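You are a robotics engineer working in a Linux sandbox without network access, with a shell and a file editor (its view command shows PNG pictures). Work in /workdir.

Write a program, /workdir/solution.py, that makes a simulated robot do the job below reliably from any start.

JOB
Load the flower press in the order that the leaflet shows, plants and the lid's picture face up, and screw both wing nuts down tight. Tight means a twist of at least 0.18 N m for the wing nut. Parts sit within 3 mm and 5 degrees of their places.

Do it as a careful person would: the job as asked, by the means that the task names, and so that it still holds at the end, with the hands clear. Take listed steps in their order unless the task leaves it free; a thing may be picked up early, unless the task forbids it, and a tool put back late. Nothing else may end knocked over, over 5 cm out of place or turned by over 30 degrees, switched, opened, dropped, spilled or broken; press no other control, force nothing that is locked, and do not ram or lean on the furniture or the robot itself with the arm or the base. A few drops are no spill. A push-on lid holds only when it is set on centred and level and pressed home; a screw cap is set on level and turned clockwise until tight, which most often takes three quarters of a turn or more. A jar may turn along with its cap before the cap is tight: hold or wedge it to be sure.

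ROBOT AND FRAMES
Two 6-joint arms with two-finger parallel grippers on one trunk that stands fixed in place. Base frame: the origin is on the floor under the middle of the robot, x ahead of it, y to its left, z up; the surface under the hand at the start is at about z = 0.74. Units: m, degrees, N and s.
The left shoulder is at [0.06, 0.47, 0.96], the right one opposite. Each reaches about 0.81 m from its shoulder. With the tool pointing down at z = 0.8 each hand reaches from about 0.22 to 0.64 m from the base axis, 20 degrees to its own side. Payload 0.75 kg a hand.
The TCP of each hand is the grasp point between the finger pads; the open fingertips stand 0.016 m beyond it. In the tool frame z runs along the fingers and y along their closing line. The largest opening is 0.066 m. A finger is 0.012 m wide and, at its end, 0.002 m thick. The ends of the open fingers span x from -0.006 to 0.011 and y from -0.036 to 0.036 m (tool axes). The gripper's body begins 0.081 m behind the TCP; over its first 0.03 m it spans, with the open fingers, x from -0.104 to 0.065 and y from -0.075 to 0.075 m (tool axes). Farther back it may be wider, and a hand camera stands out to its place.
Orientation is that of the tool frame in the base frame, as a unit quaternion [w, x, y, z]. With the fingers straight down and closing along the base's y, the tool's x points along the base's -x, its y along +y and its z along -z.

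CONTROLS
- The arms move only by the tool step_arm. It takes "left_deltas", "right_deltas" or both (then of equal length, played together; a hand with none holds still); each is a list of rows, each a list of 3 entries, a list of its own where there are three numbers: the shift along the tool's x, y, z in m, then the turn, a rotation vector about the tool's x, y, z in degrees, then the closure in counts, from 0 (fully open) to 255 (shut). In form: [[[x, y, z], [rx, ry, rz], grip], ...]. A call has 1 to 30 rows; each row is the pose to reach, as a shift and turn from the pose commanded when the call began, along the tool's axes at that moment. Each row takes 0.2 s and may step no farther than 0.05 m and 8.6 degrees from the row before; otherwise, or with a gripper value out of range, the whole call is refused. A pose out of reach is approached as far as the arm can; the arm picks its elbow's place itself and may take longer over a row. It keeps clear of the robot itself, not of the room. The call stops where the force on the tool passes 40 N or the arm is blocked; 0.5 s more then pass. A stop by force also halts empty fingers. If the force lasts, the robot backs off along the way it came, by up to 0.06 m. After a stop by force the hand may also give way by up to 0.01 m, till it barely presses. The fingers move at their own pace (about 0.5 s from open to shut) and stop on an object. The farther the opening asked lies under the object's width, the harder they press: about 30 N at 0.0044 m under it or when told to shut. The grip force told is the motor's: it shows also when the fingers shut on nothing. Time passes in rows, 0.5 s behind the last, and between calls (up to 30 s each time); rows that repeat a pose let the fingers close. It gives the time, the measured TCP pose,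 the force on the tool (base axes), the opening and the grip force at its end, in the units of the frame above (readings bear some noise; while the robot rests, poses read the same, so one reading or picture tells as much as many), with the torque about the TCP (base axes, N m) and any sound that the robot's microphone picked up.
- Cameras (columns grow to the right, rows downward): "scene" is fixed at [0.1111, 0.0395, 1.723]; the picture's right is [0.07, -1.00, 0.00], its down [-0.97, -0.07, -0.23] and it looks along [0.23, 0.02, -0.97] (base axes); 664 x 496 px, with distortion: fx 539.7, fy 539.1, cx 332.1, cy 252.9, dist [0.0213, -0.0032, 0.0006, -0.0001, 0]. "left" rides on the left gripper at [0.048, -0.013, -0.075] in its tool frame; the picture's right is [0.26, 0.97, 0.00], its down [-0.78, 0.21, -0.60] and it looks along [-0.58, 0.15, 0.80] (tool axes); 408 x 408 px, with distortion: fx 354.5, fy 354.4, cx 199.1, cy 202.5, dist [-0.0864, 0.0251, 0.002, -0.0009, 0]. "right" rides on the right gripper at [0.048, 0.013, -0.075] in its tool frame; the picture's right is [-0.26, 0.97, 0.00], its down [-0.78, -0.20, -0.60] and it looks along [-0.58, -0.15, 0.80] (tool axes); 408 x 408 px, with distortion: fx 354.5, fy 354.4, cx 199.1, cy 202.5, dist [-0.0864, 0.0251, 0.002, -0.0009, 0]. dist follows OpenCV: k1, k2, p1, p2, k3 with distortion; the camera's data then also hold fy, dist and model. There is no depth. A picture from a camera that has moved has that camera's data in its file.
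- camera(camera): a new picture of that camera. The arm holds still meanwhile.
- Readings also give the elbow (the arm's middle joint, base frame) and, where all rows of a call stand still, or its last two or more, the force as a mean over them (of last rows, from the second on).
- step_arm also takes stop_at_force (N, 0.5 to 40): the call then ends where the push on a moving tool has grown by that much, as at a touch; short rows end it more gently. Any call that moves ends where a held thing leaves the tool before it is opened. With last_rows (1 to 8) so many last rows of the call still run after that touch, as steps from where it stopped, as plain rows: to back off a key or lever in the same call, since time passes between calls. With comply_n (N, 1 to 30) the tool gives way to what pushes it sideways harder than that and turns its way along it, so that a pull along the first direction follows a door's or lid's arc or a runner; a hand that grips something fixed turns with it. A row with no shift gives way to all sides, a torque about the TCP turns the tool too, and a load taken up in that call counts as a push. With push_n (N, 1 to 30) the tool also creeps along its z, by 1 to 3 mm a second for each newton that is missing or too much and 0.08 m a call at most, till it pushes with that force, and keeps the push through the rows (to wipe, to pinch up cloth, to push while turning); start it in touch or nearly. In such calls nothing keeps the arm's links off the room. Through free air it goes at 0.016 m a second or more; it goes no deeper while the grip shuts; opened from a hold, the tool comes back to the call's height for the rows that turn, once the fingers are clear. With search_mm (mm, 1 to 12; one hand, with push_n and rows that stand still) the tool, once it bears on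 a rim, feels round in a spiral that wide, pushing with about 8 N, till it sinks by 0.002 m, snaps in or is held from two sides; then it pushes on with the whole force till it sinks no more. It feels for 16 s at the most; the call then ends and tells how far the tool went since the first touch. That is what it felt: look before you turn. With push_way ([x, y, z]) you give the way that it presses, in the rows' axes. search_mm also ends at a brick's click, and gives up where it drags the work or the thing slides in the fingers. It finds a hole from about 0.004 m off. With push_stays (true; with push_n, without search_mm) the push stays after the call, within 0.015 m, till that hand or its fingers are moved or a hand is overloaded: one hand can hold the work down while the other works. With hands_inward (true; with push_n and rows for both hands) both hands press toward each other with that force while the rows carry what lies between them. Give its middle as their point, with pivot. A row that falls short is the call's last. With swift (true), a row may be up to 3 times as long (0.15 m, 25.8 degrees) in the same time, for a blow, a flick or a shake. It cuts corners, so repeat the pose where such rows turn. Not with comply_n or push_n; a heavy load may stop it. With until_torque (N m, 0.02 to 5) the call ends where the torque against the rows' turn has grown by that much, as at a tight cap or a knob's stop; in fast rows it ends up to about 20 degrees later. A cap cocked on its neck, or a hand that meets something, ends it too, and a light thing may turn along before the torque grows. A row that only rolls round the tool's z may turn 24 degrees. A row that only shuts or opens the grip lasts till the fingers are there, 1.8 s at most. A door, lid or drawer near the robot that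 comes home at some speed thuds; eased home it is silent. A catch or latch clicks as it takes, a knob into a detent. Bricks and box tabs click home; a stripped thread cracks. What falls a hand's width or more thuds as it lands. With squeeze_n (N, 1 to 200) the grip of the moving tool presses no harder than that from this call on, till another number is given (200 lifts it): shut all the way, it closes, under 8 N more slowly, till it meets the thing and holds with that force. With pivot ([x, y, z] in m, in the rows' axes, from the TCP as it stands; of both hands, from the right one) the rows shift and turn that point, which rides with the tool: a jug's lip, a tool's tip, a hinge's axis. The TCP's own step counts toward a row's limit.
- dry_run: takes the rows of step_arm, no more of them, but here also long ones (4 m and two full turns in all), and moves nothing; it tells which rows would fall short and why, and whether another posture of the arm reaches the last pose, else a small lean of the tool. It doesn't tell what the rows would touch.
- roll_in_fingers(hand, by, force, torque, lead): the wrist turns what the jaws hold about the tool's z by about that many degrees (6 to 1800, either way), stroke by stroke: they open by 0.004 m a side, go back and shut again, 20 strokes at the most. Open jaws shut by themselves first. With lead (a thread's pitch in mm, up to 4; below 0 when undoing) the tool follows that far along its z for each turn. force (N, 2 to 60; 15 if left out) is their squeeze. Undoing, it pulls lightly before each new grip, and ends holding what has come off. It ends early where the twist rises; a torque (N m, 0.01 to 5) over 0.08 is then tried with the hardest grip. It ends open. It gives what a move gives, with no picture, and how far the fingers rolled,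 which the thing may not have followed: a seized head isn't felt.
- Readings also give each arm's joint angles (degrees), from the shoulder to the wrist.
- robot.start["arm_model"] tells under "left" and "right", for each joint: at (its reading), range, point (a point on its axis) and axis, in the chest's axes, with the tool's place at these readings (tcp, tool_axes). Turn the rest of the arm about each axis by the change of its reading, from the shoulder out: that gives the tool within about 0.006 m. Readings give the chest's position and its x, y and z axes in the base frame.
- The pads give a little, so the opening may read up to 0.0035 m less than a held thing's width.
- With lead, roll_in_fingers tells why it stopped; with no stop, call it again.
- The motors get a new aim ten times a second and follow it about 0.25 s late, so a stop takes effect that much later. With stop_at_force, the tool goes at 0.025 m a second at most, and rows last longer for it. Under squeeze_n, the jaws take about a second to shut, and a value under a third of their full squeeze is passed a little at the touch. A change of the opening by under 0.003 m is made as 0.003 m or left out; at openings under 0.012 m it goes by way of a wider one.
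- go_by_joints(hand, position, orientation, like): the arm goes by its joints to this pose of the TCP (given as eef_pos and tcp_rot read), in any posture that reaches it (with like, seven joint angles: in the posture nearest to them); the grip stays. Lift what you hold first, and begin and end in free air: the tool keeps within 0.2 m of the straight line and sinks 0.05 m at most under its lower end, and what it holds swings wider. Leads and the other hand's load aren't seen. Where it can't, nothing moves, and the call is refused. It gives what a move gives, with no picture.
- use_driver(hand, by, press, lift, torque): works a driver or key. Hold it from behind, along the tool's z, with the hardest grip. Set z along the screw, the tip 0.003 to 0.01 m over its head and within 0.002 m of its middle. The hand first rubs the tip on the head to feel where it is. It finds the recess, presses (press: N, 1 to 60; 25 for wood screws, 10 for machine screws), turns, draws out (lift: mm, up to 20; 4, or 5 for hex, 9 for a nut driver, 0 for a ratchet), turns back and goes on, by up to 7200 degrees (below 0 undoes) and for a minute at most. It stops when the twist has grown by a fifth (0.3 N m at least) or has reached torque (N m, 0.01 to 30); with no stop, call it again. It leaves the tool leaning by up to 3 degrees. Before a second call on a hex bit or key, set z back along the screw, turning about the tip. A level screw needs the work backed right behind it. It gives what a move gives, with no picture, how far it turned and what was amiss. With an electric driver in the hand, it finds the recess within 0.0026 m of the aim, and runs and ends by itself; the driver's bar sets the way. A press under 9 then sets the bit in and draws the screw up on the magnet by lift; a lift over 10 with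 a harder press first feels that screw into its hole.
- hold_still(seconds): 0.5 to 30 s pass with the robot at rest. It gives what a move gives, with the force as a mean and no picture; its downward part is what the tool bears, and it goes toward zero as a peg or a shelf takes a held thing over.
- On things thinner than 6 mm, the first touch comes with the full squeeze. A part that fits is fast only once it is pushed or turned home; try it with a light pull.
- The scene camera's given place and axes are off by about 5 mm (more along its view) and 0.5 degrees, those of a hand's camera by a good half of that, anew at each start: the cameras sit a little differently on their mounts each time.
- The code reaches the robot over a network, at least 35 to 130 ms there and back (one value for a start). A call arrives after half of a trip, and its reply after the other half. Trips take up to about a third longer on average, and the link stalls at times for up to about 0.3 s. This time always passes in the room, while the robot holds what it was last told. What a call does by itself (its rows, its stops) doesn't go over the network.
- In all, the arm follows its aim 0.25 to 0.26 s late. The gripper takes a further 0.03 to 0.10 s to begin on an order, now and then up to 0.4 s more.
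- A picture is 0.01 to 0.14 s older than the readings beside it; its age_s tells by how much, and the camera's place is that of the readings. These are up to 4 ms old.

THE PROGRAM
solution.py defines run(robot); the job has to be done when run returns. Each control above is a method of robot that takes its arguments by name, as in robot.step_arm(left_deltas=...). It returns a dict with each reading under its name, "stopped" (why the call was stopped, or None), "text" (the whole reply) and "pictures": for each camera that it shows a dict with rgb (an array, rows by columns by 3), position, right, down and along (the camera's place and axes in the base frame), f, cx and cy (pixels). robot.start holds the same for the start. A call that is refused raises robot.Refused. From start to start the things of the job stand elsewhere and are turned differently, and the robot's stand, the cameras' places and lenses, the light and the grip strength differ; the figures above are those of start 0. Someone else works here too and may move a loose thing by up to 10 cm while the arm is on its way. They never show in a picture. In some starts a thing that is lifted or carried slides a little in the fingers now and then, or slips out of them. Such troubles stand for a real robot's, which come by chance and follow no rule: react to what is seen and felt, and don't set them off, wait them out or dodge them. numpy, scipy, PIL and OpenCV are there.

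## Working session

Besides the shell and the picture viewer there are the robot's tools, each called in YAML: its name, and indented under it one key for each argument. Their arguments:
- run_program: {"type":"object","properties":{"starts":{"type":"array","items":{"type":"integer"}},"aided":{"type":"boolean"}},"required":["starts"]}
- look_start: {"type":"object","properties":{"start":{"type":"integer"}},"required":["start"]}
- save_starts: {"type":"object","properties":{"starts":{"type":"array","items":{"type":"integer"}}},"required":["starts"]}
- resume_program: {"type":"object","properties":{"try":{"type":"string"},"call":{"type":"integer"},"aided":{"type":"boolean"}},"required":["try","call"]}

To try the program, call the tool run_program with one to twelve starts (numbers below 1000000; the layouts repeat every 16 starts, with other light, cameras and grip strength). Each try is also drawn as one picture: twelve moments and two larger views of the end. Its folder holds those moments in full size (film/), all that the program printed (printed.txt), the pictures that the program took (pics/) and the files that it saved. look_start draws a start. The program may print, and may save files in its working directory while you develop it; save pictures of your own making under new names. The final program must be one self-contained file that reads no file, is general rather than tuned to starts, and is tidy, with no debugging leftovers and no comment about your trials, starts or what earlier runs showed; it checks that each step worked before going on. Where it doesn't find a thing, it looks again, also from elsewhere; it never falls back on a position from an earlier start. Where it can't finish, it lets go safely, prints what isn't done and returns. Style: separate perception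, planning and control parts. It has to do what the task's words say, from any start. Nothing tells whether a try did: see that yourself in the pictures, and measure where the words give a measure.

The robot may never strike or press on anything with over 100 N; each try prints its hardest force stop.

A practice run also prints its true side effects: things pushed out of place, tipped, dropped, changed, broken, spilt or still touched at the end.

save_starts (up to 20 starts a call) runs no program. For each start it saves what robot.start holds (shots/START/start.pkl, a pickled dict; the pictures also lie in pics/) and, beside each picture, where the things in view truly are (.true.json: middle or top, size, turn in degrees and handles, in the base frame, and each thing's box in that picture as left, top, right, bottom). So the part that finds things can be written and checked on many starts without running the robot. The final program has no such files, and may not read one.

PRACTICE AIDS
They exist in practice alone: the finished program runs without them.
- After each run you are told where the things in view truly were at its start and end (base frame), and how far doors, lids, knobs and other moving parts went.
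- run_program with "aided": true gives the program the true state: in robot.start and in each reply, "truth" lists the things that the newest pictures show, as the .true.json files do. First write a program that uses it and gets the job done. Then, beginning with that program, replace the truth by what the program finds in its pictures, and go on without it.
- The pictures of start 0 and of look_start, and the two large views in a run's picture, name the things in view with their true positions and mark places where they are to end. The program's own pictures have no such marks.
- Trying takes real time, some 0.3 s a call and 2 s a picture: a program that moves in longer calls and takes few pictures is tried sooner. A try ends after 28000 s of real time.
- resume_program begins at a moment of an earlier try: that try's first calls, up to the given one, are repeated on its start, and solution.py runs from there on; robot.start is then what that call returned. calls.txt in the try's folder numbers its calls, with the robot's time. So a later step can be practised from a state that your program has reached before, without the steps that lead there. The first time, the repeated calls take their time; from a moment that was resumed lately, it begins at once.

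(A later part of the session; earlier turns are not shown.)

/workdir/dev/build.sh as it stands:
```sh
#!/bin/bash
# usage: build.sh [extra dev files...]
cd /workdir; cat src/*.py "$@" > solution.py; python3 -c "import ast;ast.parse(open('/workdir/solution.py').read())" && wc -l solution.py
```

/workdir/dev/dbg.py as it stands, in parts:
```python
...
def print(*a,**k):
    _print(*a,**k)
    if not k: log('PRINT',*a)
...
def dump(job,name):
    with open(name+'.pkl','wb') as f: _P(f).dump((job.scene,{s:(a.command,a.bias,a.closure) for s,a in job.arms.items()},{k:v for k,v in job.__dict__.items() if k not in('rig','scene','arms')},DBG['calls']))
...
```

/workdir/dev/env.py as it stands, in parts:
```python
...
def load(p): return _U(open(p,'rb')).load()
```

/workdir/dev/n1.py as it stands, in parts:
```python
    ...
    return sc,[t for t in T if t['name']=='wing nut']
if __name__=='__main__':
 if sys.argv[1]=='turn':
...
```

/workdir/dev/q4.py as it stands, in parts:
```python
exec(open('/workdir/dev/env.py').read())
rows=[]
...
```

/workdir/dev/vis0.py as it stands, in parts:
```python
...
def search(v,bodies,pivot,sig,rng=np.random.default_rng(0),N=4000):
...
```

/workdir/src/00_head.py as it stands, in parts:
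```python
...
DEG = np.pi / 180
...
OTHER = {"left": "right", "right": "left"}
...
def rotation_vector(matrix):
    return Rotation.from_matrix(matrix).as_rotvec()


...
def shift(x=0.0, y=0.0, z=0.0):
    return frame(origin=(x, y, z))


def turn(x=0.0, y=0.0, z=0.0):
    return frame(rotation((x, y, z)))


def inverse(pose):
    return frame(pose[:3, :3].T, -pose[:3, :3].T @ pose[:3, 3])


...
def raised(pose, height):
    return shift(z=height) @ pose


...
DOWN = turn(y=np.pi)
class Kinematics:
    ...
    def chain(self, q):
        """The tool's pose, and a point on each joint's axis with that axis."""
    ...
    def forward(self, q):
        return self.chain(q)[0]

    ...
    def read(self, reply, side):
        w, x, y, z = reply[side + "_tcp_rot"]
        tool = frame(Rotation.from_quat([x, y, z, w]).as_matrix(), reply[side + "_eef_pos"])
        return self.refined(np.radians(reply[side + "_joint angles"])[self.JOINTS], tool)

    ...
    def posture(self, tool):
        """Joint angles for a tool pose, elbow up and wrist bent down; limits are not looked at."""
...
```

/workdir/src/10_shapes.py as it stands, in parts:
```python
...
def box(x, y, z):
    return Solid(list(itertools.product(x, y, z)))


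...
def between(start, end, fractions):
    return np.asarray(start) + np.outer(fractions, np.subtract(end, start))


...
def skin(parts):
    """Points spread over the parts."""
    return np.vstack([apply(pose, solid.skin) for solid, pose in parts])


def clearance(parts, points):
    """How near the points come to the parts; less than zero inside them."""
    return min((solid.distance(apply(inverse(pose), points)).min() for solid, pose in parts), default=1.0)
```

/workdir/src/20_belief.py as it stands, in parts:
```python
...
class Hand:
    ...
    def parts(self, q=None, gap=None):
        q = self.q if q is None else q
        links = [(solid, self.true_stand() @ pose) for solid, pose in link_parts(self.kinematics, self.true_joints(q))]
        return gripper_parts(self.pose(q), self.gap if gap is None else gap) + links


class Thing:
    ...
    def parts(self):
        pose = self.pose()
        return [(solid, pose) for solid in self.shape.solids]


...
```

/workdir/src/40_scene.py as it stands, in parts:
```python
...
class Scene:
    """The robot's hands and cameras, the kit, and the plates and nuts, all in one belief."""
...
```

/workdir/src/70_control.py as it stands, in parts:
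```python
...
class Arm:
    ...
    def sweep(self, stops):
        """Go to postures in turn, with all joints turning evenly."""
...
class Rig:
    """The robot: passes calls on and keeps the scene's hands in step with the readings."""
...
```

View /workdir/view/m.png

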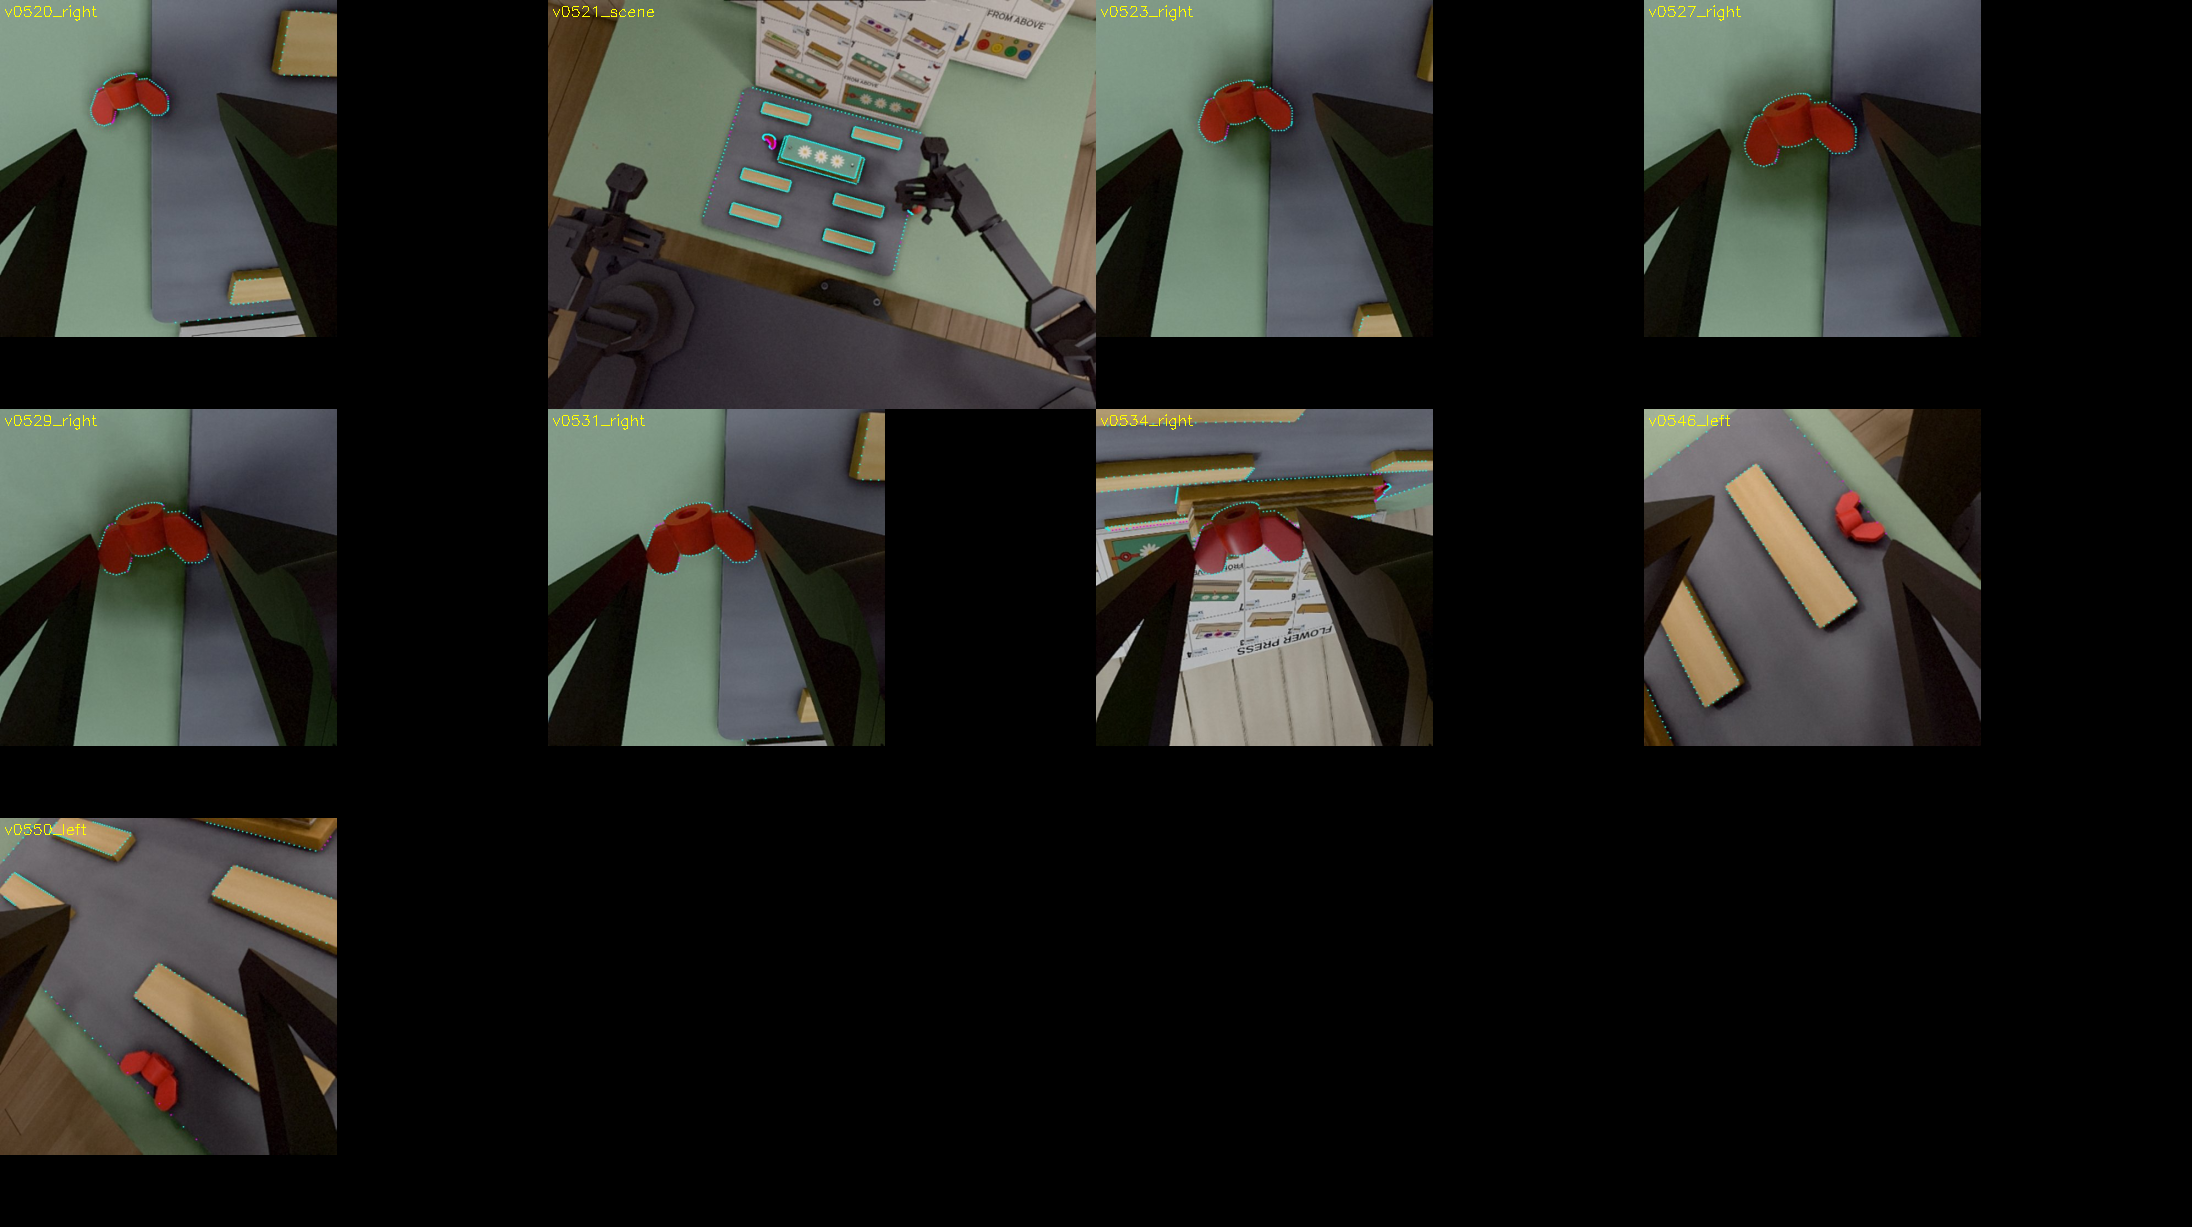

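```bash
cd /workdir; cat > dev/y2.py <<'EOF'

import re
def rows_to(a,poses): return [[(inverse(a.command)@p)[:3,3].round(6).tolist(),np.degrees(rotation_vector((inverse(a.command)@p)[:3,:3])).round(4).tolist(),0] for p in poses]
def run(robot):
    rig=Rig(robot);rng=np.random.default_rng(1);out=[]
    for s,o,g in (('left','right',1),('right','left',-1)):
      a=rig.arms[s];b=rig.arms[o];k=a.kinematics
      a.sweep([k.posture(shift(.3,.3*g,1.0)@DOWN)])
      for park in (shift(.22,-.47*g,.98)@DOWN,shift(.05,-.22*g,1.0)@turn(z=g*np.pi/2)@DOWN):
        b.sweep([b.kinematics.posture(park)]);n=0
        while n<150:
            az=rng.uniform(-np.pi,np.pi);lean=rng.uniform(10,80)*DEG
            T=shift(rng.uniform(.15,.38),g*rng.uniform(-.15,.55),.76)@turn(z=az)@turn(y=lean)@turn(z=rng.uniform(-np.pi,np.pi))@DOWN
            Q=[a.hand.posture(raised(T,h)) for h in np.linspace(.2,0,21)]
            if any(q is None for q in Q): continue
            Q=list(between(a.hand.q,Q[0],np.linspace(0,1,9)[1:-1]))+Q;n+=1
            try: t=robot.dry_run(**{s+'_deltas':rows_to(a,[k.forward(q) for q in Q])})['text']
            except robot.Refused as e: t='refused '+str(e)
            out.append((s,Q,b.hand.q,t[:300]))
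      a.sweep([k.posture(shift(.22,.47*g,.98)@DOWN)])
    pickle.dump(out,open('body.pkl','wb'))
EOF
dev/build.sh dev/dbg.py dev/y2.py
```

```text
2514 solution.py
```

run_program:
  starts: [6]
  aided: true

```text
start 6: the program ran to its end; ended at 87 s after 609 calls; force stops 0; side effects: none; picture: runs/031_start6/film.png
truly, at the start (base frame, m): flower press base middle [0.505, 0.205, 0.769], turned -90.0 degrees; corrugated card middle [0.33, 0.32, 0.757], turned -89.0 degrees; pansy blotter middle [0.33, 0.09, 0.756], turned -91.0 degrees; corrugated card middle [0.418, 0.32, 0.757], turned -91.0 degrees; fern blotter middle [0.418, 0.09, 0.756], turned -89.0 degrees; corrugated card middle [0.59, 0.32, 0.757], turned -89.0 degrees; flower press lid middle [0.59, 0.09, 0.761], turned -91.0 degrees; wing nut middle [0.514, 0.338, 0.753], turned -130.0 degrees; wing nut middle [0.446, -0.043, 0.747], turned 105.0 degrees; flower press board middle [0.455, 0.205, 0.747], turned -90.0 degrees; flower press leaflet middle [0.74, 0.205, 0.873], turned -90.0 degrees
truly, at the end (base frame, m): flower press base middle [0.505, 0.205, 0.769], turned -90.0 degrees; corrugated card middle [0.33, 0.32, 0.757], turned -89.0 degrees; pansy blotter middle [0.33, 0.09, 0.756], turned -91.0 degrees; corrugated card middle [0.418, 0.32, 0.757], turned -91.0 degrees; fern blotter middle [0.418, 0.09, 0.756], turned -89.0 degrees; corrugated card middle [0.59, 0.32, 0.757], turned -89.0 degrees; flower press lid middle [0.59, 0.09, 0.761], turned -91.0 degrees; wing nut middle [0.514, 0.338, 0.753], turned -130.0 degrees; wing nut middle [0.446, -0.043, 0.747], turned 105.0 degrees
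```

```bash
cd /workdir; cat > dev/b1.py <<'EOF'
exec(open('/workdir/dev/env.py').read())
import re,collections
D=pickle.load(open('/workdir/runs/031_start6/body.pkl','rb'));st=pickle.load(open('/workdir/shots/6/start.pkl','rb'));sc=Scene(st)
print(collections.Counter(re.sub(r'[\d.]+','N',(re.search(r'\(row \d+: ([^;]*)',d[3]) or [0,d[3][:40]])[1]) for d in D))
S=[]
for s,Q,qo,t in D:
    m=re.search(r'\(row (\d+): ([^;]*); short by ([\d.]+)',t)
    if m and 'body' not in m[2]: continue
    r=int(m[1])-1 if m else None
    S.append((s,Q[r] if m else None,Q[:r] if m else Q,qo,float(m[3]) if m else 0))
def gaps(s,q,qo,B):
    h=sc.hands[s];P=h.parts(q);o=sc.hands[OTHER[s]].parts(qo)
    g=[clearance(B,skin([p])) for p in P];pts=skin(P)
    return np.array(g),min(clearance(P,skin(o)),clearance(o,pts))
B=[(box((-.3,.17),(-.7,.7),(.6,.833)),np.eye(4))]
if __name__=='__main__':
  hit=[(gaps(s,q,qo,B),sh,s,q) for s,q,_,qo,sh in S if q is not None];print(len(hit),len(S))
  for (g,o),sh,s,q in sorted(hit,key=lambda e:-e[0][0].min())[:45]:
    k=sc.hands[s].kinematics;T,pts,_=k.chain(q);print(s[0],(g*1000).round(),'other %.0f short %.0f'%(o*1000,sh*1000),'wrist',(pts[4]*1000).round(),'tcp',(T[:3,3]*1000).round(),(q/DEG).round())
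  ok=np.array([gaps(s,Q[-1],qo,B)[0] for s,_,Q,qo,_ in S if len(Q)>8]);print('ok percentiles',np.percentile(ok.min(1),[0,2,5,10,25])*1000, ok.min(0)*1000)
EOF
python3 dev/b1.py
```

```text
Counter({'every row is in reach': 307, "the arm would meet the robot's body": 213, 'joint N at its end (N is at the shoulder)': 75, "the arm can't take that pose from this posture": 3, 'the arm is stretched': 2})
213 520
r [133.  88. 105. 102. 152. 135.  88. 176.] other 470 short 8 wrist [ 145. -623. 1070.] tcp [ 153. -461.  954.] [-61. -22. 151.  26. 100. -29.]
l [136.  88.  95.  95. 146. 125.  83. 162.] other 449 short 3 wrist [  41.  330. 1056.] tcp [194. 409. 955.] [ 98. -27. 158. -45.  92.  18.]
r [129.  93. 113. 159. 101. 135.  80. 176.] other 483 short 1 wrist [  89. -606. 1071.] tcp [ 192. -477.  960.] [ -78.  -31.  157.   40.   96. -102.]
l [139.  86. 106. 152. 123. 147.  79. 178.] other 436 short 3 wrist [ 136.  581. 1073.] tcp [171. 422. 957.] [-56. -33. 157.  37.  97. 141.]
r [ 78. 134.  89. 138. 106. 128.  89. 159.] other 392 short 10 wrist [ 161. -338. 1052.] tcp [ 158. -509.  950.] [ 53. -20. 155. -31.  98.  81.]
r [ 77. 133.  75. 129.  86. 107.  89. 139.] other 411 short 16 wrist [ -20. -352. 1030.] tcp [ 157. -397.  949.] [124. -20. 161. -38.  97.  92.]
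r [ 92. 118. 122.  91. 168. 140.  72. 183.] other 267 short 9 wrist [  84. -374. 1079.] tcp [ 225. -432.  950.] [ 76. -44. 162. -50.  79. -35.]
r [ 72. 128.  93. 135. 118. 138.  97. 162.] other 484 short 4 wrist [ 183. -646. 1055.] tcp [ 200. -482.  943.] [-55. -11. 146.  33.  93. 119.]
l [ 70.  83.  91.  84. 141. 106.  85. 135.] other 515 short 7 wrist [ 325.  484. 1027.] tcp [156. 472. 920.] [ -3.   3. 138.   1.  98. -13.]
l [119.  69.  98. 141. 109. 137.  79. 174.] other 254 short 12 wrist [ 111.  350. 1069.] tcp [167. 492. 940.] [ 67. -33. 159. -33.  94.  72.]
l [ 72.  70. 156. 138. 159. 179.  68. 219.] other 434 short 8 wrist [ 125.  411. 1113.] tcp [171. 434. 920.] [  42.  -52.  157.  -15.   70. -100.]
l [ 79.  60. 134. 155. 123. 166.  83. 210.] other 645 short 6 wrist [ 223.  412. 1106.] tcp [167. 460. 920.] [ 20. -28. 147.  -8.  81. 114.]
r [ 56.  66. 135. 121. 145. 162.  74. 204.] other 420 short 4 wrist [ 102. -358. 1099.] tcp [ 162. -379.  910.] [ 69. -41. 156. -20.  66. -57.]
r [ 66.  53. 135. 150. 122. 165.  84. 206.] other 497 short 10 wrist [ 231. -518. 1102.] tcp [ 185. -487.  910.] [ -16.  -26.  147.    5.   75. -120.]
l [ 62.  53.  84.  60. 117. 107.  82. 156.] other 405 short 13 wrist [ 147.  373. 1049.] tcp [228. 462. 890.] [ 48. -28. 161. -44.  60. -87.]
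r [ 65.  77.  88. 117.  48.  83.  83. 117.] other 383 short 9 wrist [ 216. -272. 1006.] tcp [ 169. -445.  920.] [ 52.   5. 141. -21.  96. 156.]
r [ 63.  89.  83.  48. 134.  98.  91. 142.] other 252 short 9 wrist [  42. -316. 1033.] tcp [ 191. -388.  920.] [ 96. -18. 158. -45.  81.  -6.]
r [ 50.  47. 121. 137.  93. 139.  95. 182.] other 543 short 8 wrist [ 235. -604. 1076.] tcp [ 187. -524.  900.] [ -37.  -13.  143.   10.   77. -158.]
l [ 80.  45. 107. 133. 116. 150.  87. 186.] other 455 short 4 wrist [ 238.  444. 1081.] tcp [158. 511. 910.] [  8. -23. 149. -16.  81.  66.]
l [ 42.  55. 117. 137. 100. 144.  91. 189.] other 531 short 6 wrist [ 229.  358. 1084.] tcp [159. 388. 900.] [  34.  -18.  145.    4.   76. -141.]
l [ 60.  41.  96. 116.  60. 105.  97. 149.] other 490 short 13 wrist [ 200.  615. 1041.] tcp [198. 484. 890.] [ -46.  -11.  149.   28.   75. -146.]
l [ 86.  40.  77. 102.  51.  80.  85. 123.] other 317 short 4 wrist [ 286.  374. 1013.] tcp [162. 493. 910.] [ 23.   2. 142. -18.  92. 116.]
r [100.  99. 106.  38. 158.  98.  93. 123.] other 475 short 4 wrist [  71. -338. 1010.] tcp [ 243. -409.  940.] [ 85. -16. 164. -64.  82. -32.]
l [ 85.  35.  55.  71.  80.  93.  83. 139.] other 535 short 4 wrist [ 170.  431. 1032.] tcp [249. 517. 870.] [ 20. -27. 165. -55.  41.  -4.]
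l [ 35.  58. 110.  89. 116. 131.  88. 174.] other 485 short 11 wrist [ 227.  532. 1069.] tcp [198. 474. 880.] [-20. -21. 151.  14.  65.  56.]
r [ 35.  71.  94. 107. 109. 130.  97. 172.] other 665 short 8 wrist [ 270. -385. 1066.] tcp [ 160. -398.  900.] [ 22. -11. 142.   8.  81.  87.]
l [ 48.  64.  82.  27. 121.  85.  94. 128.] other 358 short 10 wrist [ 177.  564. 1016.] tcp [205. 412. 890.] [-39. -14. 160.  46.  71.  36.]
r [ 48.  23.  89.  90.  74. 110.  87. 138.] other 534 short 11 wrist [ 308. -497. 1029.] tcp [ 203. -516.  860.] [ -6.  -0. 141.  -9.  71. 121.]
l [ 56.  92.  41.  23. 106.  45.  85.  90.] other 520 short 13 wrist [153. 527. 961.] tcp [252. 361. 910.] [-31.   2. 170.  88.  76. -17.]
l [ 29.  22.  68.  83.  81. 101.  71. 140.] other 386 short 4 wrist [366. 484. 944.] tcp [194. 426. 860.] [ -3.  23. 130.  14.  91.  28.]
r [32. 91. 22. 64. 66. 56. 82. 87.] other 455 short 11 wrist [ 173. -319.  966.] tcp [ 219. -501.  900.] [ 53.   7. 155. -48.  83.  59.]
r [ 60.  22.  86.  69.  86.  97.  80. 128.] other 594 short 9 wrist [ 333. -428. 1003.] tcp [ 183. -472.  880.] [  9.   8. 136.  -6.  87. -68.]
l [34. 97. 20. 77. 33. 49. 80. 83.] other 447 short 9 wrist [138. 657. 962.] tcp [187. 470. 910.] [ -67.    9.  152.   36.   90. -107.]
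l [ 78.  59.  74.  17. 121.  68.  79. 105.] other 422 short 9 wrist [222. 692. 993.] tcp [169. 518. 910.] [-54.  10. 137.  18.  97.  28.]
r [ 15.  80.  53.  40.  53.  72.  91. 119.] other 557 short 5 wrist [ 241. -413. 1006.] tcp [ 225. -450.  810.] [ 17.  -4. 154. -14.  39. -92.]
l [15. 13. 21. 28. 60. 51. 83. 94.] other 534 short 8 wrist [225. 355. 976.] tcp [189. 374. 780.] [  35.    5.  152.    2.   34. -145.]
r [11. 79. 41. 43. 37. 64. 76. 96.] other 267 short 8 wrist [ 265. -259.  984.] tcp [ 221. -249.  790.] [ 46.  14. 133.  17.  41. -67.]
l [28. 11. 45. 34. 67. 42. 79. 83.] other 481 short 10 wrist [276. 423. 963.] tcp [195. 547. 830.] [  12.   11.  148.  -36.   64. -109.]
r [81. 10. 24. 42. 49. 35. 79. 86.] other 393 short 11 wrist [ 248. -615.  969.] tcp [ 222. -497.  810.] [-38.  11. 145.  27.  57.  19.]
r [ 42.   9.  14.  57.  32.  56.  91. 102.] other 550 short 9 wrist [ 188. -523.  982.] tcp [ 190. -365.  860.] [-23.  -4. 165.  57.  62. -78.]
r [  9.  56.  24.  38.  26.  60.  88. 108.] other 336 short 9 wrist [ 211. -368.  992.] tcp [ 231. -419.  800.] [ 34.  -2. 156. -30.  33.  21.]
l [ 31.   9.  27.  39.  27.  61.  86. 108.] other 460 short 7 wrist [212. 332. 993.] tcp [209. 384. 800.] [ 42.   1. 151. -17.  40.  40.]
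r [ 60.   8.  91.  88.  92. 122.  84. 161.] other 486 short 9 wrist [ 203. -478. 1055.] tcp [ 211. -438.  860.] [ -3. -27. 158.  16.  47.  41.]
l [ 52.   8.  55.  46.  73.  76.  95. 127.] other 360 short 7 wrist [ 233.  441. 1015.] tcp [204. 533. 840.] [   9.   -9.  156.  -33.   52. -103.]
l [ 39.   8.  32.  24.  46.  56.  77. 103.] other 209 short 9 wrist [208. 212. 992.] tcp [209. 267. 800.] [ 60.  13. 132. -11.  49. -81.]
ok percentiles [-44.08 -16.53  -8.36  -2.49   4.06] [ -7.4   -5.67 -11.2  -14.55 -26.46 -33.91  64.45 -44.08]
```

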